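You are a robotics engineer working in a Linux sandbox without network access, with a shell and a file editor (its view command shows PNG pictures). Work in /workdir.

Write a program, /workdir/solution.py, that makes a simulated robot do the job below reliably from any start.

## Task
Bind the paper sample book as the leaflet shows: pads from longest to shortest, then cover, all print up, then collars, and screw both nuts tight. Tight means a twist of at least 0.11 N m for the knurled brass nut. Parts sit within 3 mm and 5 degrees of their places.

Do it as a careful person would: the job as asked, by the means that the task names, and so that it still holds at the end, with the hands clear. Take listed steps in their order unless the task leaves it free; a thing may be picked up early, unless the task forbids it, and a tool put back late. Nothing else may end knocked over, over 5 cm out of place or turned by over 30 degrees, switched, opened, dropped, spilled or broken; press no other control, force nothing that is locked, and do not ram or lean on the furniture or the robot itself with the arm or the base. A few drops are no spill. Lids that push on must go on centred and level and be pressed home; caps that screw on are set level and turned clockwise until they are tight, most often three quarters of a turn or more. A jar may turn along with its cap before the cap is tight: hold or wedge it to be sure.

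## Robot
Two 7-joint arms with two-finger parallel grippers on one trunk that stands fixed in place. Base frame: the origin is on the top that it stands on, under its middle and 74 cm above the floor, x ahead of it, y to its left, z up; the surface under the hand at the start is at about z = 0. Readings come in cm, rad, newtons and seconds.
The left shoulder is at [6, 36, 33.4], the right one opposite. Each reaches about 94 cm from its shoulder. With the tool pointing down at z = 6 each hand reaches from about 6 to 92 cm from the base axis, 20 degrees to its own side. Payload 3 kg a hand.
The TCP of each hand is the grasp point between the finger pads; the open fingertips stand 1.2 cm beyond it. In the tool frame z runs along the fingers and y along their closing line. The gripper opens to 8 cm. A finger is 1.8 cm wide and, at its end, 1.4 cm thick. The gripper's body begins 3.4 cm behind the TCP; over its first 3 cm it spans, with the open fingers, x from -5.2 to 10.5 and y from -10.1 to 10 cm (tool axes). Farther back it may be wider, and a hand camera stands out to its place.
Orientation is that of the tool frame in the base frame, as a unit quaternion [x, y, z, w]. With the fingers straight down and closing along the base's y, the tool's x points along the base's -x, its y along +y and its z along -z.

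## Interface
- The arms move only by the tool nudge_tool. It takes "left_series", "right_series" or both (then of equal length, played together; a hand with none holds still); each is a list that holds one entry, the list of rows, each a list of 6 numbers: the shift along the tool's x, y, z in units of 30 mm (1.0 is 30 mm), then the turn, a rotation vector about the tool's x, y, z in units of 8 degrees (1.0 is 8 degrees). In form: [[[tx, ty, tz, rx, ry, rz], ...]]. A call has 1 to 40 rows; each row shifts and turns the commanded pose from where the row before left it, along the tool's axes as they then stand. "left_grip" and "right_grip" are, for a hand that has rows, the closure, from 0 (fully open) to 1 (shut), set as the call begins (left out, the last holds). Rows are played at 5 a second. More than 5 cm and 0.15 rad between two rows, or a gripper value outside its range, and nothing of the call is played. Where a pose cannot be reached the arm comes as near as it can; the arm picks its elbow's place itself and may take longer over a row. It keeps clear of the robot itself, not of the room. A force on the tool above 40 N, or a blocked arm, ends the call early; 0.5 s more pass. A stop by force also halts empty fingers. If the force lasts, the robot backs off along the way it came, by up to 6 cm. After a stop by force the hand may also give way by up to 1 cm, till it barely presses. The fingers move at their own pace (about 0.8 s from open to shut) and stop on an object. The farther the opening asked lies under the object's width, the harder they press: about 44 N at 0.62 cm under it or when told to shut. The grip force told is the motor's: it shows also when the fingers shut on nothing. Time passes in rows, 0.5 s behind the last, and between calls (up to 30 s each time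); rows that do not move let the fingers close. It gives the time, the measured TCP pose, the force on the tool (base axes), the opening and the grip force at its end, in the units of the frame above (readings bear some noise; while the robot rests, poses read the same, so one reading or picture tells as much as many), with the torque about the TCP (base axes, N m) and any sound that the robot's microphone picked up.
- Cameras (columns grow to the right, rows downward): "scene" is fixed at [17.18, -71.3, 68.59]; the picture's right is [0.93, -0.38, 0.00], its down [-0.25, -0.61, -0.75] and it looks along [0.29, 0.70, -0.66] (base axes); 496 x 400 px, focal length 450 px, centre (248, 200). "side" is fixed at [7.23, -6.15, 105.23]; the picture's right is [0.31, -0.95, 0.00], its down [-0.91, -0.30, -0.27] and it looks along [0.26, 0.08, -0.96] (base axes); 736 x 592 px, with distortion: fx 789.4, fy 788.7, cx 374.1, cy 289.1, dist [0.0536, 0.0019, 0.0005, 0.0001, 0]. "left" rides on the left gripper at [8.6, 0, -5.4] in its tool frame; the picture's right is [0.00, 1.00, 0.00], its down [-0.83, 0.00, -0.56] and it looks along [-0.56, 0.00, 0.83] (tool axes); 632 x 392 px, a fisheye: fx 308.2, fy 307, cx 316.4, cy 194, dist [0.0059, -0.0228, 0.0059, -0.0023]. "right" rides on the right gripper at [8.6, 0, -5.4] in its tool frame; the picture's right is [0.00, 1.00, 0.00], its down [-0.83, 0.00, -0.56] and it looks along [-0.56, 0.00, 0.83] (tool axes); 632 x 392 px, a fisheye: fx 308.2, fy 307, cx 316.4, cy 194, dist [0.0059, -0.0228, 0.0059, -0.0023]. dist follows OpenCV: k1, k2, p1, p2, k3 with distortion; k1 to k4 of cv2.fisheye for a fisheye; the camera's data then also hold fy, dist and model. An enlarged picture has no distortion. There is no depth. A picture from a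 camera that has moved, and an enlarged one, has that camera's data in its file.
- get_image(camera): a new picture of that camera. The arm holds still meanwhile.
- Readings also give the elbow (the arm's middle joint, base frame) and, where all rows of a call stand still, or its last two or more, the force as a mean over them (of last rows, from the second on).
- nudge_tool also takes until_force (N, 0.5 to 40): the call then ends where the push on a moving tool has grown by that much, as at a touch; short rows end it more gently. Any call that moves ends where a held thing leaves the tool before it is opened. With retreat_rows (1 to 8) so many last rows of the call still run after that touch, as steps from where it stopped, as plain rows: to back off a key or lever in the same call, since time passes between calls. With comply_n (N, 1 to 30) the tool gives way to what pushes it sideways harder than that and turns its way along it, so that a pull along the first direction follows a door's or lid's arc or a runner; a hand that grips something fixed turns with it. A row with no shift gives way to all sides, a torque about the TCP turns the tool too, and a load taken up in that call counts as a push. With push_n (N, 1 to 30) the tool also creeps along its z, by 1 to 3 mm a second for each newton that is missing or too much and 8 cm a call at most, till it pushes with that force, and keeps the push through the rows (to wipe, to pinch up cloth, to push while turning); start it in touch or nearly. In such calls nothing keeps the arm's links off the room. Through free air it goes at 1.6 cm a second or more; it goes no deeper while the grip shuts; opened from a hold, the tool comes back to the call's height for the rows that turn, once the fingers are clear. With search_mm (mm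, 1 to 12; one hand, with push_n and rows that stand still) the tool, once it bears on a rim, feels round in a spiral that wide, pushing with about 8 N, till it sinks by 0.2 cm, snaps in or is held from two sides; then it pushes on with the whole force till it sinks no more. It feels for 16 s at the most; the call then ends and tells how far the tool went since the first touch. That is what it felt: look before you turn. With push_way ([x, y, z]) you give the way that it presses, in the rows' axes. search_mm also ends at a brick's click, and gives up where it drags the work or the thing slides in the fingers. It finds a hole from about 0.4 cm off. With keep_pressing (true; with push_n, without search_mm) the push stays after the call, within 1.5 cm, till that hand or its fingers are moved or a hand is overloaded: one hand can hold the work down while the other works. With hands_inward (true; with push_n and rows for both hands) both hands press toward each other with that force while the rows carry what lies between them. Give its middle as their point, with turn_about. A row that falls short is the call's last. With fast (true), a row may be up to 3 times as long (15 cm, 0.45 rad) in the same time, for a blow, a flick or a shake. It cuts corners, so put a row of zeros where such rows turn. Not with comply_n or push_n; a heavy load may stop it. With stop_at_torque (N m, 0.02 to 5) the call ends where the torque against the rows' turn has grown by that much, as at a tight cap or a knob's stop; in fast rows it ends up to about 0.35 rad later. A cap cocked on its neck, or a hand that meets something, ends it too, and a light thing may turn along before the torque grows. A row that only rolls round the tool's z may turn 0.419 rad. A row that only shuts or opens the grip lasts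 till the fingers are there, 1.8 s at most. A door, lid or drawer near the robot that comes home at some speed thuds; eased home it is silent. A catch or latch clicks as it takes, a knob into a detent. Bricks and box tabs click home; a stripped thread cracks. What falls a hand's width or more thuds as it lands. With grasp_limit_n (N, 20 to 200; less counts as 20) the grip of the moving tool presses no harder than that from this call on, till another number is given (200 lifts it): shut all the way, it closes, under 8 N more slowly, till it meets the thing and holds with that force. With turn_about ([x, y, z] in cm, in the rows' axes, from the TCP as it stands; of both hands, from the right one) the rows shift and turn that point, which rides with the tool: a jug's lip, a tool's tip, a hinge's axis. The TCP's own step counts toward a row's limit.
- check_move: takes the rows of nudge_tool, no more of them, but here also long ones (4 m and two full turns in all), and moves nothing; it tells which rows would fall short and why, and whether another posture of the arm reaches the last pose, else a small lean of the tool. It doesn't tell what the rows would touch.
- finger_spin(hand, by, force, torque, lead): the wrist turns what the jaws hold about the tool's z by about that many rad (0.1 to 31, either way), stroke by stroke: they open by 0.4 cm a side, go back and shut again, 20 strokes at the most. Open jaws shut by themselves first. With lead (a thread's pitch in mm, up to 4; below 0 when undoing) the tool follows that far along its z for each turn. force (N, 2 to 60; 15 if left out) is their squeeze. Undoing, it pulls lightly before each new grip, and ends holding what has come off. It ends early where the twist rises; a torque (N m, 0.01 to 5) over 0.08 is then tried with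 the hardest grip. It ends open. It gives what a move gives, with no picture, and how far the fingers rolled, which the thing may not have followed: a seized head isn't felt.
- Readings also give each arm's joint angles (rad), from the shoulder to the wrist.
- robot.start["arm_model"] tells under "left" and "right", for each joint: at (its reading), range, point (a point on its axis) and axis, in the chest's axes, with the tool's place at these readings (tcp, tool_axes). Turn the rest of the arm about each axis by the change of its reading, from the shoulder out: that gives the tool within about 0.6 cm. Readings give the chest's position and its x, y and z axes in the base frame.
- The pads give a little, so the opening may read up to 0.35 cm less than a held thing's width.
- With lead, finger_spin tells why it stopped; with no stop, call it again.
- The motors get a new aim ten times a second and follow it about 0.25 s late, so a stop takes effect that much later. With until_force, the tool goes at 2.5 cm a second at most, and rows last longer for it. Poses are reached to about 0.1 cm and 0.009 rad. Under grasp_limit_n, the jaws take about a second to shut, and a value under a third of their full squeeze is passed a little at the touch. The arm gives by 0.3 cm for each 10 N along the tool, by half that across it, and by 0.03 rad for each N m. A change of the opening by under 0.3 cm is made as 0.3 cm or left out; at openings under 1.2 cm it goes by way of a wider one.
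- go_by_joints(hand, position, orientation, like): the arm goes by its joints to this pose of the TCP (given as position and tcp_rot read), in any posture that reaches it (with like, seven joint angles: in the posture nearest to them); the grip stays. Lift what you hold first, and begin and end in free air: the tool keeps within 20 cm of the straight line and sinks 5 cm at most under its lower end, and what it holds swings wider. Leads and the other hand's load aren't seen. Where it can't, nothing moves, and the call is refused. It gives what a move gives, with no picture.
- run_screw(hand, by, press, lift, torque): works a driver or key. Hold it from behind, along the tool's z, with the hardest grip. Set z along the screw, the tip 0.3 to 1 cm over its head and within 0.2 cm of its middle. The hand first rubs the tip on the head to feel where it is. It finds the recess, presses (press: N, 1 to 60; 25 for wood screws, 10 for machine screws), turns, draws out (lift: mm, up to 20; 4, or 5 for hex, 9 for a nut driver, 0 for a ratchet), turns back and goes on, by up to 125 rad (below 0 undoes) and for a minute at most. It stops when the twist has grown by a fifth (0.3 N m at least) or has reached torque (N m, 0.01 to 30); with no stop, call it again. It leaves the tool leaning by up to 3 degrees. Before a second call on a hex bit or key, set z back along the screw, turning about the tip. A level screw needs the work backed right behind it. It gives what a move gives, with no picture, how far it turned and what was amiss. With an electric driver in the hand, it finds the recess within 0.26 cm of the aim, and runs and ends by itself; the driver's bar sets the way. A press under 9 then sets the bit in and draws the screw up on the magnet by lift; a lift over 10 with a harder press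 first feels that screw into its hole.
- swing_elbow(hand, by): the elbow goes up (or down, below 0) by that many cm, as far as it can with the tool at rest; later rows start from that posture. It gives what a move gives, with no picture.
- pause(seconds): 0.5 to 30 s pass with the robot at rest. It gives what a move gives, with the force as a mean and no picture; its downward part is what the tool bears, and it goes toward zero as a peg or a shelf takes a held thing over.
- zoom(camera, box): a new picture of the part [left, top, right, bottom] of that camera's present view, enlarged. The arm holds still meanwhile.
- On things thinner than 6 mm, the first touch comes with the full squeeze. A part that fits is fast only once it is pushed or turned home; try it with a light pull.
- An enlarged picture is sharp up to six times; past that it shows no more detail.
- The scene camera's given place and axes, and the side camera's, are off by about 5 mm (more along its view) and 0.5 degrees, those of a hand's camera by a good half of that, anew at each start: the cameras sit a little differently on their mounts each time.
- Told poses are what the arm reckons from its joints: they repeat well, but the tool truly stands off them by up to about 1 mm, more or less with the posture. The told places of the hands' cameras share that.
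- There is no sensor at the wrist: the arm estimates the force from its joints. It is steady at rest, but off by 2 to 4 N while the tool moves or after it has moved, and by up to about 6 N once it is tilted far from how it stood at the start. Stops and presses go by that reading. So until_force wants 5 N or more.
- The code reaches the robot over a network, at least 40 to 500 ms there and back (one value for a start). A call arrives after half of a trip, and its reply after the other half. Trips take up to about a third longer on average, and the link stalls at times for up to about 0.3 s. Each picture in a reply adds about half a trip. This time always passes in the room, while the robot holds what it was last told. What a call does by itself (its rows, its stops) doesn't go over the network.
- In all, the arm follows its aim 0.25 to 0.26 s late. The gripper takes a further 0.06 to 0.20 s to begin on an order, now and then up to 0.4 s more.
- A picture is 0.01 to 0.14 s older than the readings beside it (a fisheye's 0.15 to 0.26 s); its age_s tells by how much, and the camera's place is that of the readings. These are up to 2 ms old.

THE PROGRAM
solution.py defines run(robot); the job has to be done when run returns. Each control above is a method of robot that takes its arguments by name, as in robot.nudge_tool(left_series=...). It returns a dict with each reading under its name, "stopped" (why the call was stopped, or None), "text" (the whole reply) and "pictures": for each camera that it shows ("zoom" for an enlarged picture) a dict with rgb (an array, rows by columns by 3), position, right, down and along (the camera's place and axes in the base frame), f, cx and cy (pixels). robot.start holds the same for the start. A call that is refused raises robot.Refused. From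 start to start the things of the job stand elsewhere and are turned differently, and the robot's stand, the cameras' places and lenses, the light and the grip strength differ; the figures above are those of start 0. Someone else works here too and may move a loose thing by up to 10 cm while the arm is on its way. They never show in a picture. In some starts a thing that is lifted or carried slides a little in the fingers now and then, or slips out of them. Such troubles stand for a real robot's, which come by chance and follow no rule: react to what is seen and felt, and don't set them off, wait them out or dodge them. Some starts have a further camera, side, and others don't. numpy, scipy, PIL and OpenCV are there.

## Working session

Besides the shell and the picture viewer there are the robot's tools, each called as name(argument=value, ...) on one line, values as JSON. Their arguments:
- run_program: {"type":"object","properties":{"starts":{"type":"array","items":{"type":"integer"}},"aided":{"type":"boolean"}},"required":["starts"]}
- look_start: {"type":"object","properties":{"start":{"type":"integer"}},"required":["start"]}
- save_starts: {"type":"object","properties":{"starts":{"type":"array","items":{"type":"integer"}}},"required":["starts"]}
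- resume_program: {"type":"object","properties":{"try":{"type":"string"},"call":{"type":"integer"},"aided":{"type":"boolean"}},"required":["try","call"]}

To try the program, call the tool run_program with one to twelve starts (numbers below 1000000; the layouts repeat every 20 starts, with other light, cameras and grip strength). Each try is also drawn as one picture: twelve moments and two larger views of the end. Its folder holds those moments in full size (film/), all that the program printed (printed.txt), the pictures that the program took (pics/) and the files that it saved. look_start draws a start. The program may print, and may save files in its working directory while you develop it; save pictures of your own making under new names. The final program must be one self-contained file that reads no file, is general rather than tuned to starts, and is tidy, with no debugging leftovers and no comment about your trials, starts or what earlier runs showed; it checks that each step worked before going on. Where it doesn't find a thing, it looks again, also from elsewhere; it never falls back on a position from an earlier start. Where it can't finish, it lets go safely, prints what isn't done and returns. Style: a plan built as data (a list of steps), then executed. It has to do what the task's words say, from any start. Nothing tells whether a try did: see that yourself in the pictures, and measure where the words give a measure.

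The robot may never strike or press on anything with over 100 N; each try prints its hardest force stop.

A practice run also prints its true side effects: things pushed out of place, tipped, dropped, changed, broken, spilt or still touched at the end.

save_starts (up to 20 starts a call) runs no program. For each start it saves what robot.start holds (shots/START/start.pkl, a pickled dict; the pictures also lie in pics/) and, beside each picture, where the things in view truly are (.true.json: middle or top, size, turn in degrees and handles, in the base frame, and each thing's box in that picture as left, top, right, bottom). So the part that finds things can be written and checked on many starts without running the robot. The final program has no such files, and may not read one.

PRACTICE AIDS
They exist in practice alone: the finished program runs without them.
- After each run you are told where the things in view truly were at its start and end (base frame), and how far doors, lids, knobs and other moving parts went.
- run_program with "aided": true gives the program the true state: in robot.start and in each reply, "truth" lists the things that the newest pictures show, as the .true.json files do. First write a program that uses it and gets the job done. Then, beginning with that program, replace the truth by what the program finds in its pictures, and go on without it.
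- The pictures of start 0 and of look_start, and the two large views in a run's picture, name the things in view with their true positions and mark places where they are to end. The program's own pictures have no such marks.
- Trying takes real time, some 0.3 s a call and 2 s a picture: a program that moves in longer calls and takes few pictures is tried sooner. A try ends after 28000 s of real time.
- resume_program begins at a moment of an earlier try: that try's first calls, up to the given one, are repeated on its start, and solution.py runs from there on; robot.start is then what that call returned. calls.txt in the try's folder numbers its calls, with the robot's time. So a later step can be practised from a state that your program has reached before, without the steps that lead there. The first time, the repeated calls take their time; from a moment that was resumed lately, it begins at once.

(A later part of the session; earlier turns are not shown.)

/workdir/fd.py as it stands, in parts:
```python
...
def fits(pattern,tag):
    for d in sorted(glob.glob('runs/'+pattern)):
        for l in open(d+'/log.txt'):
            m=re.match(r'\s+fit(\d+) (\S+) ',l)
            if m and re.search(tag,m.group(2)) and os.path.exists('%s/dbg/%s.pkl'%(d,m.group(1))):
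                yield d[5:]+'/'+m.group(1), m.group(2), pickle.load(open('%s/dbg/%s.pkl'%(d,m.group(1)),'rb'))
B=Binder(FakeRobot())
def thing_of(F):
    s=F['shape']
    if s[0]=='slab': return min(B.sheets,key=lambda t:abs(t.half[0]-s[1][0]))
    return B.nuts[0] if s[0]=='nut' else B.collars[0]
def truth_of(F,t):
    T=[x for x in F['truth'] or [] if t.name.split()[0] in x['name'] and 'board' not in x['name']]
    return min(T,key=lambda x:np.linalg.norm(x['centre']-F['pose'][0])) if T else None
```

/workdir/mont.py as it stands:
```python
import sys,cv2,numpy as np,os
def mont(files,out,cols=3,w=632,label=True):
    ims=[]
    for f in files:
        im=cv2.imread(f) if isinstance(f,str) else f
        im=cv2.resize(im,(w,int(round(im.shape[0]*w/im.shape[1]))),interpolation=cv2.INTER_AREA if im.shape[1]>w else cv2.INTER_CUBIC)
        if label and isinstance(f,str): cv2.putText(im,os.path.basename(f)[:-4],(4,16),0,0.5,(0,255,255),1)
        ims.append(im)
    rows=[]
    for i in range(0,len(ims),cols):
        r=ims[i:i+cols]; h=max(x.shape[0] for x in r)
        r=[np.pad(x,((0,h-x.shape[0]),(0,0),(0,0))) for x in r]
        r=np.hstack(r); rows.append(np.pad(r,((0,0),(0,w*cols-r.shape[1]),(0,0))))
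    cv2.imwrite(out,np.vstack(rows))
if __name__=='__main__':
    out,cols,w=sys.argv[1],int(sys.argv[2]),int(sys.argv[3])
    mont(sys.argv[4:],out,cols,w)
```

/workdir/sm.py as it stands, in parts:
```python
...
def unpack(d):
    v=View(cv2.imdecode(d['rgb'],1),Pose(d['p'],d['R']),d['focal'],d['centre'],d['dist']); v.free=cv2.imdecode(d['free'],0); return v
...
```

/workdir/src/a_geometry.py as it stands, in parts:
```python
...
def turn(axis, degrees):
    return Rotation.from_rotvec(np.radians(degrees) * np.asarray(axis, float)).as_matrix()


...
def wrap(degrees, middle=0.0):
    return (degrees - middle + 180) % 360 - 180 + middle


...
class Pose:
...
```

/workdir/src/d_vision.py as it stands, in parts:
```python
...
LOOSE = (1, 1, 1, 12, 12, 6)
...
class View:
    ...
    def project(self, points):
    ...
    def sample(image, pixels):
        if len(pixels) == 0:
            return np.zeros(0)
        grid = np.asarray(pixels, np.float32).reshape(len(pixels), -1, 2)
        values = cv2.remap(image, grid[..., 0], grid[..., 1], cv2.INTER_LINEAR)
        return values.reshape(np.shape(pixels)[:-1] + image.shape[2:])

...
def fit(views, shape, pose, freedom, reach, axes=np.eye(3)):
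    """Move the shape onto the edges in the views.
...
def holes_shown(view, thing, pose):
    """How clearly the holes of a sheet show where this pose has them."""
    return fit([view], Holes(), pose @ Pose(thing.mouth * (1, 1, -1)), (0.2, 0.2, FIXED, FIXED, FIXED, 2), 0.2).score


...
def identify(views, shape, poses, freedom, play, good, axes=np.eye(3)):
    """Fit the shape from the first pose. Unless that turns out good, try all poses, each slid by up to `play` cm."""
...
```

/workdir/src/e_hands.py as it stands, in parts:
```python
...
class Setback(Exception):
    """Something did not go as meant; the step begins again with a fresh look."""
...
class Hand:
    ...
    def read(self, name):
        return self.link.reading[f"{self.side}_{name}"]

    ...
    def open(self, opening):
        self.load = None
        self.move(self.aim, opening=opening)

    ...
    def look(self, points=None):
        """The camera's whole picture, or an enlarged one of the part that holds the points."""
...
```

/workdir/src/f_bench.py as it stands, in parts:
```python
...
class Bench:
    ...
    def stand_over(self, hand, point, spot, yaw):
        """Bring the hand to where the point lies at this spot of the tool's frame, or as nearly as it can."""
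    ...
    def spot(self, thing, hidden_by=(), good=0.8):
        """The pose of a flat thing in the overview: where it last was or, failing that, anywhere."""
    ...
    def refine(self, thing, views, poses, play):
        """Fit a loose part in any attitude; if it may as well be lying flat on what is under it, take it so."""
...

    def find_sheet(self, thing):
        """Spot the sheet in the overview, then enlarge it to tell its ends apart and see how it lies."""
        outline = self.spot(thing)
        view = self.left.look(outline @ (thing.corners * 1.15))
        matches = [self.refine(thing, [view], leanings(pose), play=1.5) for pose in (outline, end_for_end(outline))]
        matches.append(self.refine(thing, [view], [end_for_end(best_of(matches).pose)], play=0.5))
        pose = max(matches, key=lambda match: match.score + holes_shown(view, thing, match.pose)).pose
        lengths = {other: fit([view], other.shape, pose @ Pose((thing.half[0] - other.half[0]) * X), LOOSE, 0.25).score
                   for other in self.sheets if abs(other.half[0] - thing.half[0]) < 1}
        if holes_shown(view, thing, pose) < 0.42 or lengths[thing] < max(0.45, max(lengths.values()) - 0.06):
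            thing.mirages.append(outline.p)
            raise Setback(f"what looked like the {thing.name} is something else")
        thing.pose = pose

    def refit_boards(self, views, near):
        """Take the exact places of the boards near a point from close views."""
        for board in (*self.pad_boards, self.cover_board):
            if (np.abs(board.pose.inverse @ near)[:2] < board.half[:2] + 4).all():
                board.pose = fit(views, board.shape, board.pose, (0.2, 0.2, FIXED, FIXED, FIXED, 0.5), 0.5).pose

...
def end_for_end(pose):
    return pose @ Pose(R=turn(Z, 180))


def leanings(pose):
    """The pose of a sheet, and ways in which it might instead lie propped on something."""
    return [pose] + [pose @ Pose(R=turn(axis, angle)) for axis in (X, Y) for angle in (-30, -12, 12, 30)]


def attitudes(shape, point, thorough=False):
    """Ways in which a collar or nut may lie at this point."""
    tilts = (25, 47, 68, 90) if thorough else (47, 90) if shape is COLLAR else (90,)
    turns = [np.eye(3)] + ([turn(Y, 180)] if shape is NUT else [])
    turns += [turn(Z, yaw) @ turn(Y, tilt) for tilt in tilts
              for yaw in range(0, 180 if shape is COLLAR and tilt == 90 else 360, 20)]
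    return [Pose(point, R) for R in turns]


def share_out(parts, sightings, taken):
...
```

```bash
cd /workdir && cat ls.sh; cat fd.py; cat t26.py; cat sm.py; ls runs | tail -20; grep -n "fit144" runs/034_start42/log.txt; awk '/fit144/{f=1} f' runs/034_start42/log.txt | cut -c1-260 | head -80
```

```text
#!/bin/bash
# compact log view: ls.sh run [pattern]
grep -E "${2:-STEP|SETBACK|REFUSED|STOP|END|Trace|Error}" /workdir/runs/$1*/log.txt -h | sed 's/ *$//' | cut -c1-${3:-170}
from sm import *
import re
def fits(pattern,tag):
    for d in sorted(glob.glob('runs/'+pattern)):
        for l in open(d+'/log.txt'):
            m=re.match(r'\s+fit(\d+) (\S+) ',l)
            if m and re.search(tag,m.group(2)) and os.path.exists('%s/dbg/%s.pkl'%(d,m.group(1))):
                yield d[5:]+'/'+m.group(1), m.group(2), pickle.load(open('%s/dbg/%s.pkl'%(d,m.group(1)),'rb'))
B=Binder(FakeRobot())
def thing_of(F):
    s=F['shape']
    if s[0]=='slab': return min(B.sheets,key=lambda t:abs(t.half[0]-s[1][0]))
    return B.nuts[0] if s[0]=='nut' else B.collars[0]
def truth_of(F,t):
    T=[x for x in F['truth'] or [] if t.name.split()[0] in x['name'] and 'board' not in x['name']]
    return min(T,key=lambda x:np.linalg.norm(x['centre']-F['pose'][0])) if T else None
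from fd import *
def state(run,step):
    st=pickle.load(open('runs/%s/state%02d.pkl'%(run,step),'rb')); b=Binder(FakeRobot()); b.book=unplain(st['book'])
    for t,(p,s,bd) in zip(b.things,st['things']): t.pose,t.seat,t.bound=unplain(p),unplain(s),bd
    b.can_reach=lambda h,tool: -200<h.yaw_of(tool)<50
    return b
if __name__=='__main__':
  for run,step,part in (('033_start42',11,1),('033_start43',10,0),('033_start54',11,1),('033_start57',10,0),('033_start50',13,3),('033_start52',13,3),('033_start59',13,3),('033_start58',4,1),('033_start58',4,0)):
    b=state(run,step); P=(b.collars+b.nuts)[part]
    if run[-2:] in '42 43 54 57 50':
        F=[F for n,tag,F in fits(run,'refine<examine')][-1]; P.pose=Pose(*F['pose'])
    if step<10:
        for t in b.sheets: t.bound=True
        b.set_book(b.book)
    t0=time.time(); G=list(shifting_grasps(P)); t1=time.time(); g=b.choose_grasp(b.left,P,G,b.resting_places)
    print(run,P.name,P.pose.p,'axis',P.pose.R[:,2],'board',b.cover_board.pose.p[:2],len(G),'%.1f %.1fs'%(t1-t0,time.time()-t1))
    if g:
        tool=P.pose@g.hold.inverse; d=next(b.resting_places(P,g.hold))
        print('    cost %.2f'%g.cost,g.hold.p,'w%.2f o%.2f'%(g.width,g.opening),'yaw %.0f pitch %.0f'%(b.left.yaw_of(tool),np.degrees(np.arcsin(tool.R[2,0]))),'-> ',d.p,'yaw %.0f'%b.left.yaw_of(d),righting_pitch(P,g.hold.R),'lean %.0f'%P.lean((d@g.hold).R))
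from dev import *
def unpack(d):
    v=View(cv2.imdecode(d['rgb'],1),Pose(d['p'],d['R']),d['focal'],d['centre'],d['dist']); v.free=cv2.imdecode(d['free'],0); return v
def unplain(o): return Pose(o[1],o[2]) if o else None
class FakeRobot:
    Refused=Exception
    def __init__(s): s.start=load('shots/*/start.pkl')
def bench(D):
    b=Binder(FakeRobot())
    for t,(n,p) in zip(b.things,D['things']): t.pose=unplain(p)
    b.book=unplain(D['book']); b.overview=unpack(D['overview']); return b
RUNS=sorted(glob.glob('runs/*/small.pkl'))
def small(D): return [t for t in D['truth'] if 'nut' in t['name'] or 'collar' in t['name']]
033_start41
033_start42
033_start43
033_start44
033_start45
033_start46
033_start50
033_start52
033_start54
033_start57
033_start58
033_start59
034_start42
034_start43
034_start44
034_start50
034_start52
034_start54
034_start57
034_start58
487:  fit144 examine<find_small_part<fetch s0.49 [33.57 -18.98 1.49] y-0.5 T10.8 0.2s vs steel collar [-0.03 0.02 -0.01] y-90 T90
  fit144 examine<find_small_part<fetch s0.49 [33.57 -18.98 1.49] y-0.5 T10.8 0.2s vs steel collar [-0.03 0.02 -0.01] y-90 T90
  share [('collar', 0.93, '[33.5 -19.0 1.5]')]
  fit145 refine<examine<find_small_part s0.93 [33.53 -18.97 1.50] y-58.7 T90.2 0.0s vs steel collar [-0.07 0.03 0.00] y-90 T90
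  refined collar 0.93 [33.53 -18.97 1.50] y-58.7 T90.2
  grasp 4.9s left collar ('cost 2.89', '[-0.98 0.00 -0.74]', 'pitch -25', '[-0.91 0.00 0.43]', np.float64(2.5))
  #452 l travel<pick_up<rearrange t777.2 r945 [34.24 -18.90 5.91] y180 p-25 o2.52/0 F[1 -1 -1] M[0.16 -0.01 -0.09]    [0.08 1.28 1.16 1.68 -0.82 1.16 -1.70]
  fit146 last_look<pick_up<rearrange s0.95 [33.53 -19.01 1.50] y-58.7 T90.2 0.2s vs steel collar [-0.07 -0.01 0.00] y-90 T90
  #454 l settle<pick_up<rearrange t779.6 r947 [34.19 -18.87 4.02] y-180 p-25 o2.52/0 F[1 1 -3] M[0.14 0.04 0.04]    
  #455 l settle<pick_up<rearrange t780.9 r948 [34.25 -18.96 4.02] y180 p-25 o2.52/0 F[2 2 -2] M[-0.04 0.06 0.08]    
  #456 l feel<pick_up<rearrange t784.7 r949 [34.28 -18.96 2.47] y-180 p-25 o2.52/0 F[0 1 -1] M[-0.01 -0.12 0.01]    
  #457 l close<pick_up<rearrange t786.5 r951 [34.28 -18.95 2.48] y180 p-25 o1.29/30 F[0 1 -0] M[-0.01 -0.12 0.01]    
  #458 l pick_up<rearrange<fetch t788.5 r952 [34.29 -18.97 5.94] y-180 p-25 o1.29/30 F[1 0 -1] M[0.04 0.03 0.06]    
  fit147 check_load<rearrange<fetch s0.97 [33.63 -18.98 5.00] y-50.9 T90.1 0.1s vs steel collar [0.03 -0.08 -0.00] y-90 T90
  hold [-0.19 0.01 1.13] mouth [-29.86 -4.17 -2.51]
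!! SETBACK there is no place to put the collar down
  #461 l clear_hands t792.7 r957 [34.30 -19.05 13.94] y180 p-25 o1.29/30 F[0 -0 -1] M[0.07 -0.07 -0.13]    
!! SETBACK there is no place to put the collar down
!! SETBACK there is no place to put the collar down
!! SETBACK there is no place to put the collar down
!! SETBACK there is no place to put the collar down
!! SETBACK there is no place to put the collar down
== END real 957 rss 182 MB
```

```bash
cd /workdir && grep -nE "STEP|SETBACK|find_sheet|refined yellow|grasp" runs/034_start50/log.txt | sed -n '/yellow pad calls/,/orange pad calls/p' | cut -c1-200
```

```text
140:== STEP 4 put on the yellow pad calls 140 clock 231 real 386
145:  fit045 refine<find_sheet<add_sheet s0.86 [49.70 30.60 1.85] y90.2 T0.6 0.1s vs yellow paper [0.30 0.10 -0.05] y-90 T0
146:  refined yellow pad 0.82 [49.55 30.47 1.90] y90.0 T0.0
147:  fit046 refine<find_sheet<add_sheet s0.75 [49.76 30.65 1.80] y-89.8 T0.7 0.0s vs yellow paper [0.36 0.15 -0.10] y-90 T0
148:  refined yellow pad 0.72 [49.55 30.47 1.90] y-90.0 T0.0
149:  fit047 refine<find_sheet<add_sheet s0.75 [49.76 30.65 1.80] y-89.8 T0.7 0.0s vs yellow paper [0.36 0.15 -0.10] y-90 T0
150:  refined yellow pad 0.72 [49.55 30.47 1.90] y-90.0 T0.0
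151:  grasp 0.5s left yellow pad ('cost 0.10', '[0.54 0.00 0.77]', 'pitch 10', '[0.17 0.00 -0.98]', 7.0)
154:  refined yellow pad 0.75 [49.39 30.48 1.90] y89.9 T0.0
161:!! SETBACK the yellow pad slipped out of the fingers
166:  fit051 refine<find_sheet<add_sheet s0.56 [48.00 28.08 1.00] y87.9 T4.8 0.3s vs yellow paper [1.20 1.38 -0.90] y-90 T6
167:  refined yellow pad 0.56 [48.00 28.08 1.00] y87.9 T4.8
168:  fit052 refine<find_sheet<add_sheet s0.51 [47.91 28.02 1.09] y-92.1 T4.6 0.3s vs yellow paper [1.11 1.32 -0.81] y-90 T6
169:  refined yellow pad 0.51 [47.91 28.02 1.09] y-92.1 T4.6
170:  fit053 refine<find_sheet<add_sheet s0.55 [47.95 28.02 1.04] y-91.7 T5.0 0.1s vs yellow paper [1.15 1.32 -0.86] y-90 T6
171:  refined yellow pad 0.55 [47.95 28.02 1.04] y-91.7 T5.0
172:  grasp 0.6s left yellow pad None
173:  grasp 2.8s left yellow pad None
176:  grasp 3.3s right yellow pad None
177:!! SETBACK neither hand can get at the yellow pad
181:  fit056 refine<find_sheet<add_sheet s0.61 [48.11 28.05 0.85] y88.3 T5.4 0.4s vs yellow paper [1.31 1.35 -1.05] y-90 T6
182:  refined yellow pad 0.61 [48.11 28.05 0.85] y88.3 T5.4
183:  fit057 refine<find_sheet<add_sheet s0.62 [48.36 27.41 0.49] y-91.4 T6.0 0.3s vs yellow paper [1.56 0.71 -1.41] y-90 T6
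184:  refined yellow pad 0.62 [48.36 27.41 0.49] y-91.4 T6.0
185:  fit058 refine<find_sheet<add_sheet s0.58 [48.39 27.44 0.46] y88.8 T6.2 0.1s vs yellow paper [1.59 0.74 -1.44] y-90 T6
186:  refined yellow pad 0.58 [48.39 27.44 0.46] y88.8 T6.2
187:  grasp 0.6s left yellow pad None
188:  grasp 3.1s left yellow pad None
191:  grasp 3.3s right yellow pad None
192:!! SETBACK neither hand can get at the yellow pad
196:  fit061 refine<find_sheet<add_sheet s0.67 [47.60 27.62 1.27] y89.0 T5.5 0.3s vs yellow paper [0.80 0.92 -0.63] y-90 T6
197:  refined yellow pad 0.67 [47.60 27.62 1.27] y89.0 T5.5
198:  fit062 refine<find_sheet<add_sheet s0.62 [48.25 27.49 0.51] y-91.2 T6.0 0.3s vs yellow paper [1.45 0.79 -1.39] y-90 T6
199:  refined yellow pad 0.62 [48.25 27.49 0.51] y-91.2 T6.0
200:  fit063 refine<find_sheet<add_sheet s0.61 [47.82 27.27 0.97] y-90.6 T6.1 0.1s vs yellow paper [1.02 0.57 -0.93] y-90 T6
201:  refined yellow pad 0.61 [47.82 27.27 0.97] y-90.6 T6.1
202:  grasp 0.5s left yellow pad None
203:  grasp 2.9s left yellow pad None
206:  grasp 3.0s right yellow pad None
207:!! SETBACK neither hand can get at the yellow pad
211:  fit066 refine<find_sheet<add_sheet s0.67 [47.55 27.78 1.34] y89.1 T5.5 0.3s vs yellow paper [0.75 1.08 -0.56] y-90 T6
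212:  refined yellow pad 0.67 [47.55 27.78 1.34] y89.1 T5.5
213:  fit067 refine<find_sheet<add_sheet s0.61 [47.93 27.51 0.87] y-90.7 T6.1 0.3s vs yellow paper [1.13 0.81 -1.03] y-90 T6
214:  refined yellow pad 0.61 [47.93 27.51 0.87] y-90.7 T6.1
215:  fit068 refine<find_sheet<add_sheet s0.61 [47.57 27.32 1.27] y-90.3 T6.2 0.1s vs yellow paper [0.77 0.62 -0.63] y-90 T6
216:  refined yellow pad 0.61 [47.57 27.32 1.27] y-90.3 T6.2
217:  grasp 0.6s left yellow pad None
218:  grasp 2.8s left yellow pad None
221:  grasp 3.1s right yellow pad None
222:!! SETBACK neither hand can get at the yellow pad
226:  fit071 refine<find_sheet<add_sheet s0.75 [47.31 27.06 1.58] y89.3 T5.7 0.5s vs yellow paper [0.51 0.36 -0.32] y-90 T6
227:  refined yellow pad 0.75 [47.31 27.06 1.58] y89.3 T5.7
228:  fit072 refine<find_sheet<add_sheet s0.60 [47.32 27.07 1.57] y-90.7 T5.8 0.3s vs yellow paper [0.52 0.37 -0.33] y-90 T6
229:  refined yellow pad 0.60 [47.32 27.07 1.57] y-90.7 T5.8
230:  fit073 refine<find_sheet<add_sheet s0.73 [47.03 26.68 1.85] y-90.1 T6.3 0.1s vs yellow paper [0.23 -0.02 -0.05] y-90 T6
231:  refined yellow pad 0.73 [47.03 26.68 1.85] y-90.1 T6.3
232:  grasp 0.5s left yellow pad None
233:  grasp 4.7s left yellow pad ('cost 3.82', '[-3.78 0.00 1.33]', 'pitch 44', '[0.77 0.00 -0.64]', 7.0)
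236:  refined yellow pad 0.93 [46.81 26.64 2.05] y90.1 T7.9
254:  fit078 refine<find_sheet<add_sheet s0.82 [32.17 30.65 1.76] y89.7 T0.6 0.1s vs yellow paper [0.37 0.15 -0.14] y-90 T0
255:  refined yellow pad 0.80 [32.09 30.53 1.90] y89.5 T0.0
256:  fit079 refine<find_sheet<add_sheet s0.70 [32.18 30.67 1.73] y-90.3 T0.7 0.4s vs yellow paper [0.38 0.17 -0.17] y-90 T0
257:  refined yellow pad 0.68 [32.09 30.52 1.90] y-90.5 T0.0
258:  fit080 refine<find_sheet<add_sheet s0.70 [32.18 30.67 1.73] y-90.3 T0.7 0.1s vs yellow paper [0.38 0.17 -0.17] y-90 T0
259:  refined yellow pad 0.68 [32.09 30.52 1.90] y-90.5 T0.0
260:  grasp 0.9s left yellow pad ('cost 0.63', '[-0.45 0.00 0.91]', 'pitch 30', '[0.50 0.00 -0.87]', 7.0)
263:  refined yellow pad 0.72 [31.80 30.56 1.90] y89.7 T0.0
285:  refined yellow pad 0.67 [29.44 4.30 2.76] y89.9 T0.0
286:== STEP 5 put on the orange pad calls 245 clock 410 real 577
```

```bash
cd /workdir && grep -nE -B14 -A12 "did not close" runs/034_start44/log.txt | cut -c1-220
```

```text
536-  #505 l travel<stand_over<examine t622.2 r877 [42.16 -15.63 7.59] y-0 p-0 o1.54/0 F[2 0 0] M[-0.02 0.17 0.16]    [0.63 0.65 0.34 1.89 -0.34 0.66 1.18]
537-  boards [('[36.51 25.36]', np.float64(-0.1)), ('[36.50 -31.60]', np.float64(-0.0)), ('[43.90 -3.01]', np.float64(90.1))]
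538-  fit138 examine<find_small_part<fetch s0.82 [41.27 -11.50 1.49] y0.0 T0.2 0.3s vs knurled bras [-0.03 0.00 -0.01] y-43 T0
539-  share [('nut', 0.82, '[41.3 -11.5 1.5]')]
540-  fit139 refine<examine<find_small_part s0.82 [41.27 -11.50 1.49] y0.0 T0.3 0.0s vs knurled bras [-0.03 0.00 -0.01] y-43 T0
541-  refined nut 0.83 [41.27 -11.50 1.52] y0.0 T0.0
542-  grasp 0.4s left nut ('cost 0.00', '[0.00 0.00 0.96]', 'pitch 0', '[0.00 0.00 -1.00]', np.float64(2.8))
543-  #511 l travel<pick_up<fetch t624.5 r880 [41.17 -11.58 6.04] y0 p-0 o2.83/0 F[2 0 1] M[-0.22 0.11 0.13]    [0.59 0.60 0.33 2.04 -0.35 0.56 1.17]
544-  fit140 last_look<pick_up<fetch s0.90 [41.24 -11.49 1.52] y-0.0 T0.0 0.1s vs knurled bras [-0.06 0.01 0.02] y-43 T0
545-  #513 l settle<pick_up<fetch t626.0 r882 [41.12 -11.60 4.18] y-0 p-0 o2.83/0 F[1 -1 -0] M[-0.05 -0.03 0.40]    
546-  #514 l settle<pick_up<fetch t627.1 r882 [41.26 -11.56 4.08] y-0 p-0 o2.83/0 F[0 -2 0] M[0.19 0.01 0.55]    
547-  #515 l feel<pick_up<fetch t630.5 r884 [41.27 -11.57 2.54] y-0 p-0 o2.83/0 F[3 -1 0] M[-0.06 0.28 0.36]    
548-  #516 l close<pick_up<fetch t632.1 r885 [41.27 -11.57 2.54] y-0 p-0 o0.00/0 F[3 -1 0] M[-0.06 0.27 0.37]    
549-  #517 l open<pick_up<fetch t633.3 r886 [41.27 -11.57 2.54] y-0 p-0 o2.81/0 F[3 -1 0] M[-0.06 0.28 0.37]    
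550:!! SETBACK the fingers did not close on the nut
551-  #519 l clear_hands t637.1 r887 [41.26 -11.47 14.09] y-0 p-0 o2.81/0 F[1 -0 -0] M[0.10 0.01 0.21]    
552-  #521 l travel<survey<fetch t639.5 r889 [23.95 0.04 30.01] y0 p0 o1.50/0 F[1 -0 -1] M[-0.01 0.08 0.35]    [0.60 -0.46 0.48 2.58 0.26 0.99 0.90]
553-  fit141 match_posts<find_book<survey s0.75 [29.50 5.71 7.52] y89.4 T0.0 0.1s 
554-  survey142 3.4s m[29.5 -3.1]90 p[36.5 25.4]-0 p[36.5 -31.6]-0 c[43.9 -3.1]90 l[60.1 -3.0]-90 book [29.44 5.79 7.52] 89.0
555-  #526 l travel<stand_over<examine t642.8 r892 [39.23 -9.56 8.53] y0 p0 o1.50/0 F[1 -1 1] M[-0.10 0.01 0.26]    [0.54 0.49 0.39 2.16 -0.33 0.55 1.17]
556-  #531 l travel<stand_over<examine t644.7 r895 [42.17 -15.60 7.59] y0 p0 o1.50/0 F[2 -0 0] M[-0.04 0.22 0.14]    [0.61 0.65 0.36 1.89 -0.35 0.66 1.18]
557-  boards [('[36.49 25.36]', np.float64(-0.1)), ('[36.52 -31.58]', np.float64(-0.1)), ('[43.90 -2.99]', np.float64(90.1))]
558-  fit143 examine<find_small_part<fetch s0.20 [41.33 -11.19 1.63] y-0.0 T0.4 0.2s vs knurled bras [-2.97 0.31 0.13] y-43 T0
559-  share [('nut', 0.58, '[43.6 -11.4 2.0]')]
560-  fit144 refine<examine<find_small_part s0.56 [43.62 -11.41 2.08] y155.6 T45.6 0.1s vs knurled bras [-0.68 0.09 0.58] y-43 T0
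561-  refined nut 0.73 [44.01 -11.48 1.52] y155.6 T0.0
562-  #536 l travel<stand_over<examine t648.9 r900 [41.92 -9.52 8.55] y0 p0 o1.50/0 F[1 -0 1] M[-0.10 0.14 0.22]    [0.52 0.52 0.37 2.10 -0.32 0.58 1.12]
```

```bash
cd /workdir && python3 mont.py /tmp/m.png 2 700 runs/034_start50/dbg/051_*.jpg runs/034_start50/dbg/056_*.jpg runs/034_start50/dbg/073_*.jpg runs/034_start50/dbg/074_*.jpg
```

```text
(no output)
```

View /tmp/m.png

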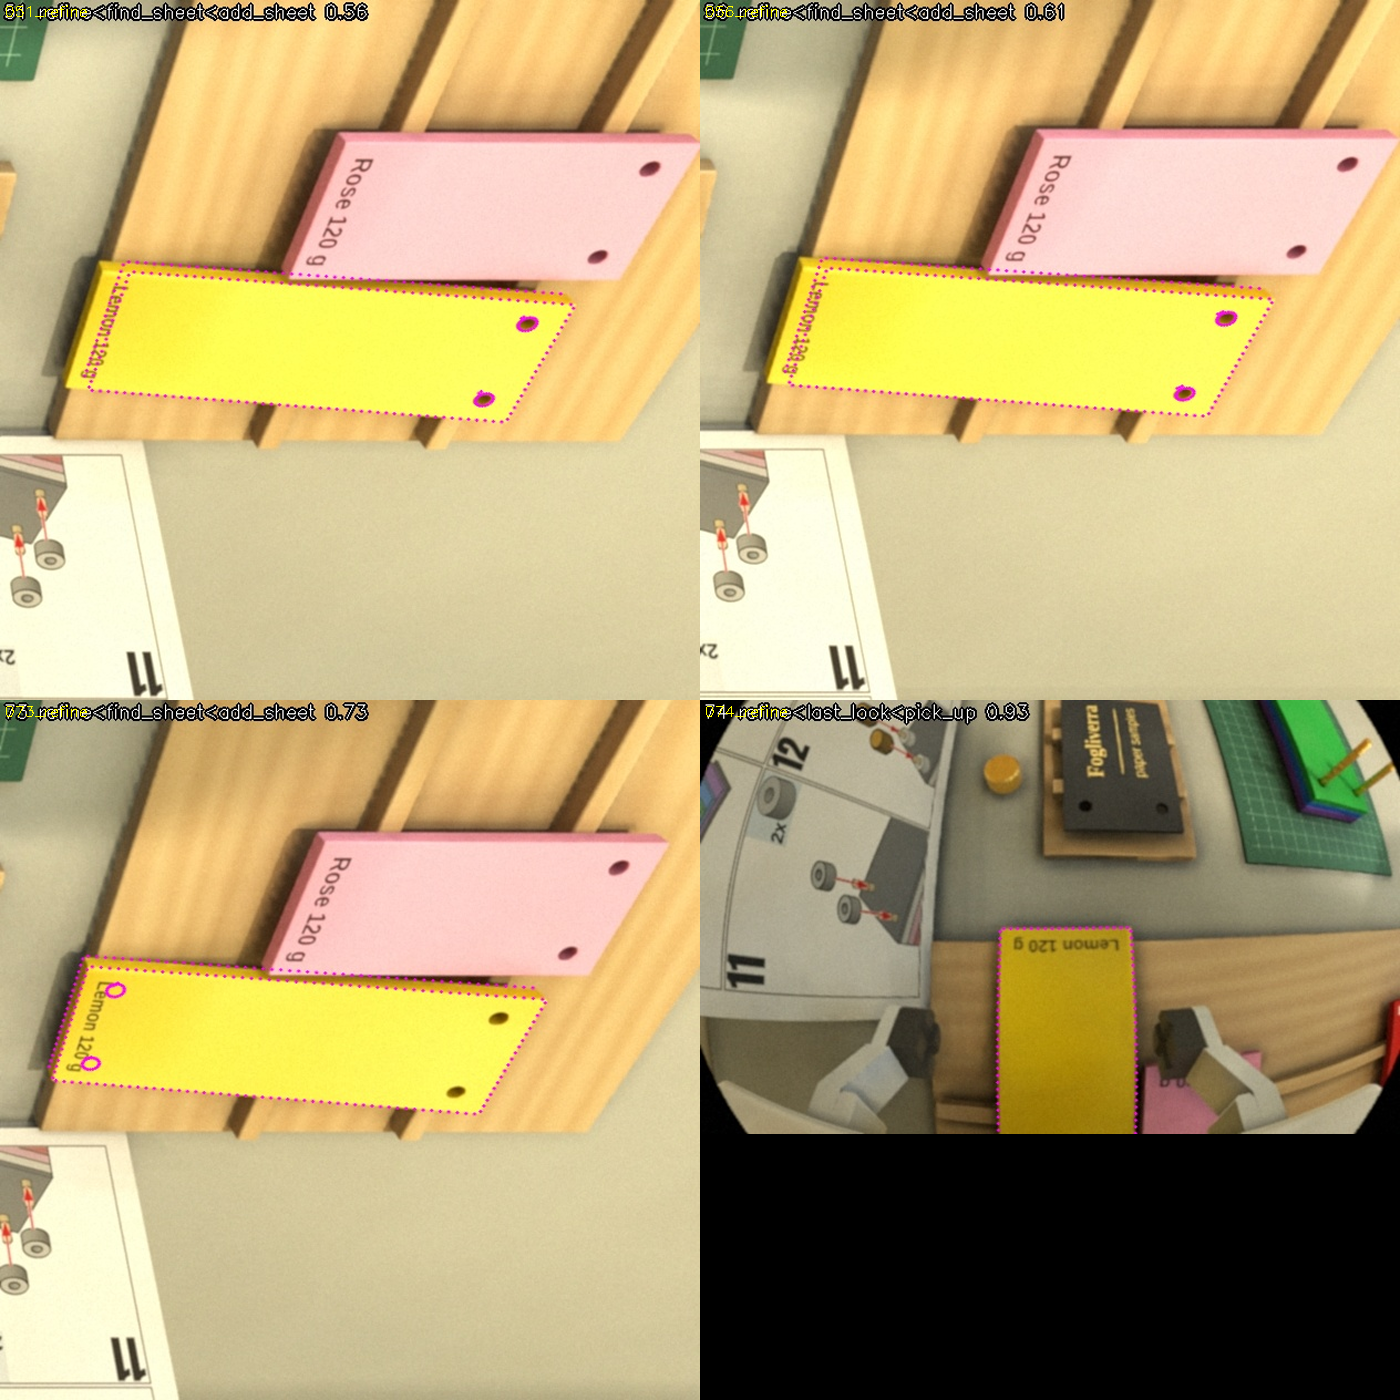

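```bash
cd /workdir && cat dev.py build.py && python3 - <<'EOF'
import re
p='src/f_bench.py'; s=open(p).read()
old=s[s.index("    def find_sheet(self, thing):"):s.index("    def refit_boards")]
new='''    def find_sheet(self, thing):
        """Spot the sheet in the overview and enlarge it; go closer unless it plainly lies flat."""
        outline = self.spot(thing)
        view = self.left.look(outline @ (thing.corners * 1.15))
        match = match_sheet(view, thing, outline)
        if match.score < 0.65 or match.pose.tilt > 3:
            self.stand_over(self.left, outline.p, (0, 0, 13), 0)
            view = self.left.look(outline @ (thing.corners * 1.15))
            match = match_sheet(view, thing, outline)
        lengths = [fit([view], other.shape, match.pose @ Pose((thing.half[0] - other.half[0]) * X), LOOSE, 0.25).score
                   for other in self.sheets if 0 < abs(other.half[0] - thing.half[0]) < 1]
        if holes_shown(view, thing, match.pose) < 0.42 or match.score < max(0.45, max(lengths) - 0.06):
            thing.mirages.append(outline.p)
            raise Setback(f"what looked like the {thing.name} is something else")
        thing.pose = self.refine(thing, [view], [match.pose], play=0.5).pose

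'''
s=s.replace(old,new)
old=s[s.index("def leanings(pose):"):s.index("def attitudes(")]
new='''def leanings(pose):
    """The pose of a sheet, and ways in which it might instead lie propped on something."""
    return [pose] + [pose @ Pose(R=turn(axis, angle)) for axis in (X, Y) for angle in (-30, -14, -6, 6, 14, 30)]


def match_sheet(view, thing, guess):
    """See how a sheet lies, and at which of its ends the holes are."""
    matches = [identify([view], thing.shape, leanings(pose), LOOSE, play=1.5, good=0.75)
               for pose in (guess, end_for_end(guess))]
    matches += [fit([view], thing.shape, end_for_end(match.pose), LOOSE, 0.25) for match in matches]
    return max(matches, key=lambda match: match.score + 0.5 * holes_shown(view, thing, match.pose))


'''
s=s.replace(old,new)
open(p,'w').write(s)
EOF
python3 build.py final
cat > t30.py <<'EOF'
from fd import *
import sys
last=None; n=0
for name,tag,F in fits(sys.argv[1],'find_sheet'):
    key=F['views'][0]['rgb'].tobytes()[:3000]
    if key==last: continue
    last=key; t=thing_of(F); T=truth_of(F,t); v=unpack(F['views'][0]); g=Pose(*F['extra']['poses'][0])
    t0=time.time(); m=match_sheet(v,t,g); dt=time.time()-t0
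    L=[fit([v], o.shape, m.pose @ Pose((t.half[0] - o.half[0]) * X), LOOSE, 0.25).score for o in B.sheets if 0 < abs(o.half[0] - t.half[0]) < 1]
    h=holes_shown(v,t,m.pose); e=m.pose.p-T['centre'] if T else np.zeros(3)+9; n+=1
    bad=m.score<0.68 or h<0.6 or np.abs(e).max()>0.5 or m.pose.tilt>2 or max(L)>m.score-0.05 or abs(wrap(m.pose.yaw-T['yaw']-180))>5
    if bad: print(name,t.name,'s%.2f h%.2f L%.2f'%(m.score,h,max(L)),e,'y%.0f T%.1f'%(m.pose.yaw,m.pose.tilt),T and (T['yaw'],T['tilt']),'%.1fs'%dt)
print(n)
EOF
timeout 550 python3 t30.py '034*'
```

```text
import glob,pickle,time,sys,os
_src=''.join(open(f).read() for f in sorted(glob.glob('/workdir/src/[a-y]_*.py')))
exec(compile(_src,'src','exec'))
from mont import mont
np.set_printoptions(precision=3,suppress=True,linewidth=200)
def load(f): return pickle.load(open(sorted(glob.glob(f))[0],'rb'))
def mkview(c,mount=None):
    cam=Pose(c['position'],Rotation.from_matrix(np.column_stack([c['right'],c['down'],c['along']])).as_matrix())
    if mount is not None: cam=cam@mount
    v=View(c['rgb'],cam,np.array([c['f'],c.get('fy',c['f'])]),np.array([c['cx'],c['cy']])-0.5,c.get('dist'))
    if c.get('dist') is not None: v.free[c['rgb'].max(axis=2)<6]=0
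    return v
def draw(view,items,crop=None,w=None):
    im=view.rgb[...,::-1].copy(); k=1
    allp=[]
    if crop is not None:
        pts=np.vstack([view.project(p@s.visible_edges(p.inverse@view.camera.p)[:,:3]) for s,p in items])
        c=(pts.min(0)+pts.max(0))/2; h=np.ptp(pts,axis=0).max()/2*crop+2; k=(w or 400)/(2*h)
        M=np.array([[k,0,-k*(c[0]-h)],[0,k,-k*(c[1]-h)]]); im=cv2.warpAffine(im,M,((w or 400),)*2,flags=cv2.INTER_CUBIC)
    else: M=np.array([[1,0,0],[0,1,0.]])
    for (s,p),col in zip(items,itertools.cycle([(255,0,255),(255,255,0),(0,255,255),(0,0,255)])):
        for u in view.drawn(s,p)[1]:
            q=M@np.r_[u,1]; cv2.circle(im,(int(q[0]*16),int(q[1]*16)),14,col,-1,cv2.LINE_AA,4)
    return im
def label(im,t):
    cv2.putText(im,t,(3,14),0,0.45,(0,0,0),3); cv2.putText(im,t,(3,14),0,0.45,(255,255,255),1); return im
def tr(c,n): return [t for t in c['truth0'] if n in t['name']]
"""build.py [final] [key=value ...] [exp=file]"""
import glob,sys
src=''.join(open(f).read() for f in sorted(glob.glob('/workdir/src/[a-y]_*.py')))
if 'final' not in sys.argv:
    kv=dict(a.split('=',1) for a in sys.argv[1:] if '=' in a); exp=kv.pop('exp',None)
    cfg=''.join('_CFG[%r] = %s\n'%(k,repr(v) if k=='resume' else v) for k,v in kv.items())
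    src+=open('/workdir/src/z_debug.py').read().replace('#CFG#',cfg)
    if exp: src+=open(exp).read()
compile(src,'solution.py','exec'); open('/workdir/solution.py','w').write(src); print(len(src.splitlines()),'lines')
1657 lines
034_start43/023 blue pad s0.91 h0.94 L0.78 [ 0.521  0.045 -0.197] y90 T0.4 (-90.0, 0) 0.1s
034_start43/056 orange pad s0.84 h0.91 L0.72 [ 0.583  0.144 -0.191] y90 T0.2 (-90.0, 0) 0.4s
034_start44/034 green pad s0.76 h0.96 L0.71 [ 0.025 -0.116 -0.073] y90 T0.9 (-90.0, 0) 0.5s
034_start44/074 red pad s0.67 h0.88 L0.58 [-0.005  0.042 -0.206] y90 T1.0 (-90.0, 0) 0.8s
034_start50/051 yellow pad s0.55 h0.90 L0.57 [ 1.211  1.394 -0.92 ] y88 T4.8 (-90.0, 6) 0.8s
034_start50/056 yellow pad s0.58 h0.90 L0.72 [ 1.057  1.07  -0.8  ] y88 T5.3 (-90.0, 6) 0.8s
034_start50/061 yellow pad s0.65 h0.92 L0.70 [ 0.771  0.902 -0.604] y89 T5.4 (-90.0, 6) 0.8s
034_start50/066 yellow pad s0.64 h0.91 L0.70 [ 0.713  1.048 -0.521] y89 T5.5 (-90.0, 6) 0.8s
034_start50/071 yellow pad s0.80 h0.84 L0.60 [ 0.121 -0.102  0.058] y90 T6.1 (-90.0, 6) 0.8s
034_start50/100 red pad s0.68 h0.87 L0.53 [ 0.114  0.045 -0.139] y90 T0.7 (-90.0, 0) 0.8s
034_start52/032 purple pad s0.81 h0.98 L0.89 [  9.124 -58.084  -0.723] y91 T1.7 (-90.0, 0) 0.6s
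034_start54/032 purple pad s0.71 h0.76 L0.87 [  8.48  -57.572  -0.306] y90 T0.4 (-90.0, 0) 1.0s
034_start57/034 green pad s0.74 h0.98 L0.71 [-0.11  -0.154 -0.108] y90 T0.5 (-90.0, 0) 0.9s
034_start57/103 pink pad s0.74 h0.97 L0.88 [ -8.692 -57.916  -0.143] y90 T0.3 (-90.0, 0) 0.9s
034_start58/034 green pad s0.80 h0.95 L0.75 [-0.25  -0.263 -0.211] y90 T0.5 (-90.0, 0) 0.5s
034_start58/101 pink pad s0.68 h0.87 L0.77 [ -8.25  -58.06   -0.178] y90 T0.8 (-89.0, 0) 0.8s
034_start58/111 pink pad s0.67 h0.87 L0.77 [ -8.242 -58.077  -0.2  ] y90 T0.8 (-89.0, 0) 0.8s
83
```

```bash
cd /workdir && cat > t31.py <<'EOF'
from fd import *
import sys
def print_shown(view, thing, pose):
    x, y = np.meshgrid(np.linspace(0.4, 3.0, 40) - thing.half[0], np.linspace(-2, 2, 40))
    spots = pose @ np.column_stack([x.ravel(), y.ravel(), np.full(x.size, thing.half[2])])
    strength = np.linalg.norm(view.sample(view.edge_field, view.project(spots)), axis=1)
    return np.mean(strength > view.faint ** 2), np.sqrt(np.percentile(strength,90))/view.faint
last=None; R={}
for name,tag,F in fits(sys.argv[1],'find_sheet'):
    key=F['views'][0]['rgb'].tobytes()[:3000]
    if key==last: continue
    last=key; t=thing_of(F); v=unpack(F['views'][0]); p=Pose(*F['pose'])
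    if p.yaw<0: p=end_for_end(p)
    R.setdefault(t.name,[]).append(print_shown(v,t,p)+print_shown(v,t,p@Pose(2.8*X)))
for k,a in R.items():
    a=np.array(a); print(k,len(a),'min',a.min(0)[:2],'blank max',a.max(0)[2:],'blank med',np.median(a,0)[2:])
EOF
timeout 550 python3 t31.py '03[234]*'
```

```text
purple pad 31 min [0.106 1.414] blank max [0.019 0.733] blank med [0.    0.455]
blue pad 18 min [0.297 9.056] blank max [0.05  0.869] blank med [0.009 0.71 ]
green pad 30 min [0.001 0.598] blank max [0.11  1.023] blank med [0.053 0.891]
yellow pad 23 min [0.051 0.873] blank max [0.133 1.076] blank med [0.049 0.846]
orange pad 18 min [0.251 4.619] blank max [0.421 1.624] blank med [0.3   1.399]
red pad 18 min [ 0.309 12.742] blank max [0.269 1.409] blank med [0.182 1.159]
pink pad 26 min [0.225 8.671] blank max [0.009 0.663] blank med [0.    0.261]
white pad 14 min [0.22  9.429] blank max [0.    0.309] blank med [0.    0.241]
cover 18 min [0.339 7.787] blank max [ 0.509 22.451] blank med [ 0.466 17.817]
```

```bash
cd /workdir && sed -i 's/^    R.setdefault.*/&\n    if R[t.name][-1][1]<4: print(name,t.name,R[t.name][-1],F["score"],F["pose"][0])/' t31.py && timeout 550 python3 t31.py '03[234]*' | head -20
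```

```text
033_start44/017 purple pad (np.float64(0.105625), np.float32(1.4135864), np.float64(0.0), np.float32(0.35562915)) 0.8128150875969025 [32.596 25.447  1.76 ]
033_start44/055 green pad (np.float64(0.00375), np.float32(0.61844224), np.float64(0.005), np.float32(0.6344406)) 0.5237521686595101 [ 41.333 -28.392   1.375]
033_start44/060 green pad (np.float64(0.0025), np.float32(0.6208735), np.float64(0.003125), np.float32(0.63415873)) 0.5259549282135103 [ 41.025 -28.247   1.678]
033_start44/065 green pad (np.float64(0.00125), np.float32(0.5975766), np.float64(0.001875), np.float32(0.62823915)) 0.5579360198473116 [ 39.936 -27.355   2.934]
034_start50/051 yellow pad (np.float64(0.050625), np.float32(0.873302), np.float64(0.013125), np.float32(0.64291024)) 0.5592201604080265 [47.997 28.076  0.996]
034_start50/056 yellow pad (np.float64(0.070625), np.float32(0.91053075), np.float64(0.00375), np.float32(0.59303814)) 0.6119430056965488 [48.11  28.05   0.848]
034_start50/061 yellow pad (np.float64(0.13625), np.float32(1.2095191), np.float64(0.0175), np.float32(0.72900593)) 0.6703160728283817 [47.597 27.619  1.271]
034_start50/066 yellow pad (np.float64(0.15625), np.float32(1.2319962), np.float64(0.01125), np.float32(0.7053528)) 0.6700061172900826 [47.547 27.78   1.344]
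purple pad 31 min [0.106 1.414] blank max [0.019 0.733] blank med [0.    0.455]
blue pad 18 min [0.297 9.056] blank max [0.05  0.869] blank med [0.009 0.71 ]
green pad 30 min [0.001 0.598] blank max [0.11  1.023] blank med [0.053 0.891]
yellow pad 23 min [0.051 0.873] blank max [0.133 1.076] blank med [0.049 0.846]
orange pad 18 min [0.251 4.619] blank max [0.421 1.624] blank med [0.3   1.399]
red pad 18 min [ 0.309 12.742] blank max [0.269 1.409] blank med [0.182 1.159]
pink pad 26 min [0.225 8.671] blank max [0.009 0.663] blank med [0.    0.261]
white pad 14 min [0.22  9.429] blank max [0.    0.309] blank med [0.    0.241]
cover 18 min [0.339 7.787] blank max [ 0.509 22.451] blank med [ 0.466 17.817]
```

```bash
cd /workdir && python3 mont.py /tmp/m.png 3 460 runs/033_start44/dbg/017_*.jpg runs/033_start44/dbg/055_*.jpg runs/033_start44/dbg/065_*.jpg; ./ls.sh 033_start44 "STEP|SETBACK|fit0(17|5[0-9]|6[0-9])" 170
```

```text
== STEP 0 find the parts calls 0 clock 0 real 0
== STEP 1 put on the purple pad calls 49 clock 75 real 308
!! SETBACK the purple pad hides the posts
  fit017 refine<find_sheet<add_sheet s0.81 [32.60 25.45 1.76] y90.6 T0.5 0.0s vs purple paper [0.10 -0.05 -0.14] y91 T0
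== STEP 2 put on the blue pad calls 120 clock 172 real 511
== STEP 3 put on the green pad calls 155 clock 221 real 619
!! SETBACK what looked like the green pad does not have its length
!! SETBACK what looked like the green pad does not have its length
  fit051 refine<find_sheet<add_sheet s0.87 [41.10 -31.69 1.69] y89.6 T0.6 0.0s vs green paper  [0.30 -0.39 -0.21] y-90 T0
  fit052 refine<find_sheet<add_sheet s0.76 [41.13 -31.72 1.66] y-90.4 T0.7 0.0s vs green paper  [0.33 -0.42 -0.24] y-90 T0
!! SETBACK what looked like the green pad does not have its length
  fit053 match_posts<find_book<survey s0.77 [29.57 5.77 7.50] y90.0 T0.0 0.0s
  fit055 refine<find_sheet<add_sheet s0.52 [41.33 -28.39 1.38] y90.5 T1.3 0.3s vs green paper  [0.53 2.91 -0.52] y-90 T0
  fit056 refine<find_sheet<add_sheet s0.55 [40.07 -27.38 2.79] y-88.3 T3.8 0.2s vs green paper  [-0.73 3.92 0.89] y-90 T0
  fit057 refine<last_look<pick_up s0.17 [40.59 -27.83 2.65] y-87.7 T4.0 0.1s vs green paper  [-0.21 3.47 0.75] y-90 T0
!! SETBACK the green pad is no longer where it was
  fit058 match_posts<find_book<survey s0.77 [29.53 5.77 7.50] y90.0 T0.0 0.1s
  fit060 refine<find_sheet<add_sheet s0.53 [41.03 -28.25 1.68] y-90.1 T0.3 0.3s vs green paper  [0.23 3.05 -0.22] y-90 T0
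  fit061 refine<find_sheet<add_sheet s0.52 [41.31 -28.40 1.31] y90.5 T1.3 0.2s vs green paper  [0.51 2.90 -0.59] y-90 T0
  fit062 refine<last_look<pick_up s0.28 [40.65 -27.46 1.84] y-90.2 T5.5 0.1s vs green paper  [-0.15 3.84 -0.06] y-90 T0
!! SETBACK the green pad is no longer where it was
  fit063 match_posts<find_book<survey s0.75 [29.54 5.75 7.50] y90.0 T0.0 0.2s
  fit065 refine<find_sheet<add_sheet s0.56 [39.94 -27.36 2.93] y-88.4 T3.2 0.3s vs green paper  [-0.86 3.94 1.03] y-90 T0
  fit066 refine<find_sheet<add_sheet s0.53 [41.33 -28.43 1.35] y90.5 T1.3 0.2s vs green paper  [0.53 2.87 -0.55] y-90 T0
  fit067 refine<last_look<pick_up s0.20 [40.69 -28.24 2.94] y-88.6 T4.3 0.1s vs green paper  [-0.11 3.06 1.04] y-90 T0
!! SETBACK the green pad is no longer where it was
```

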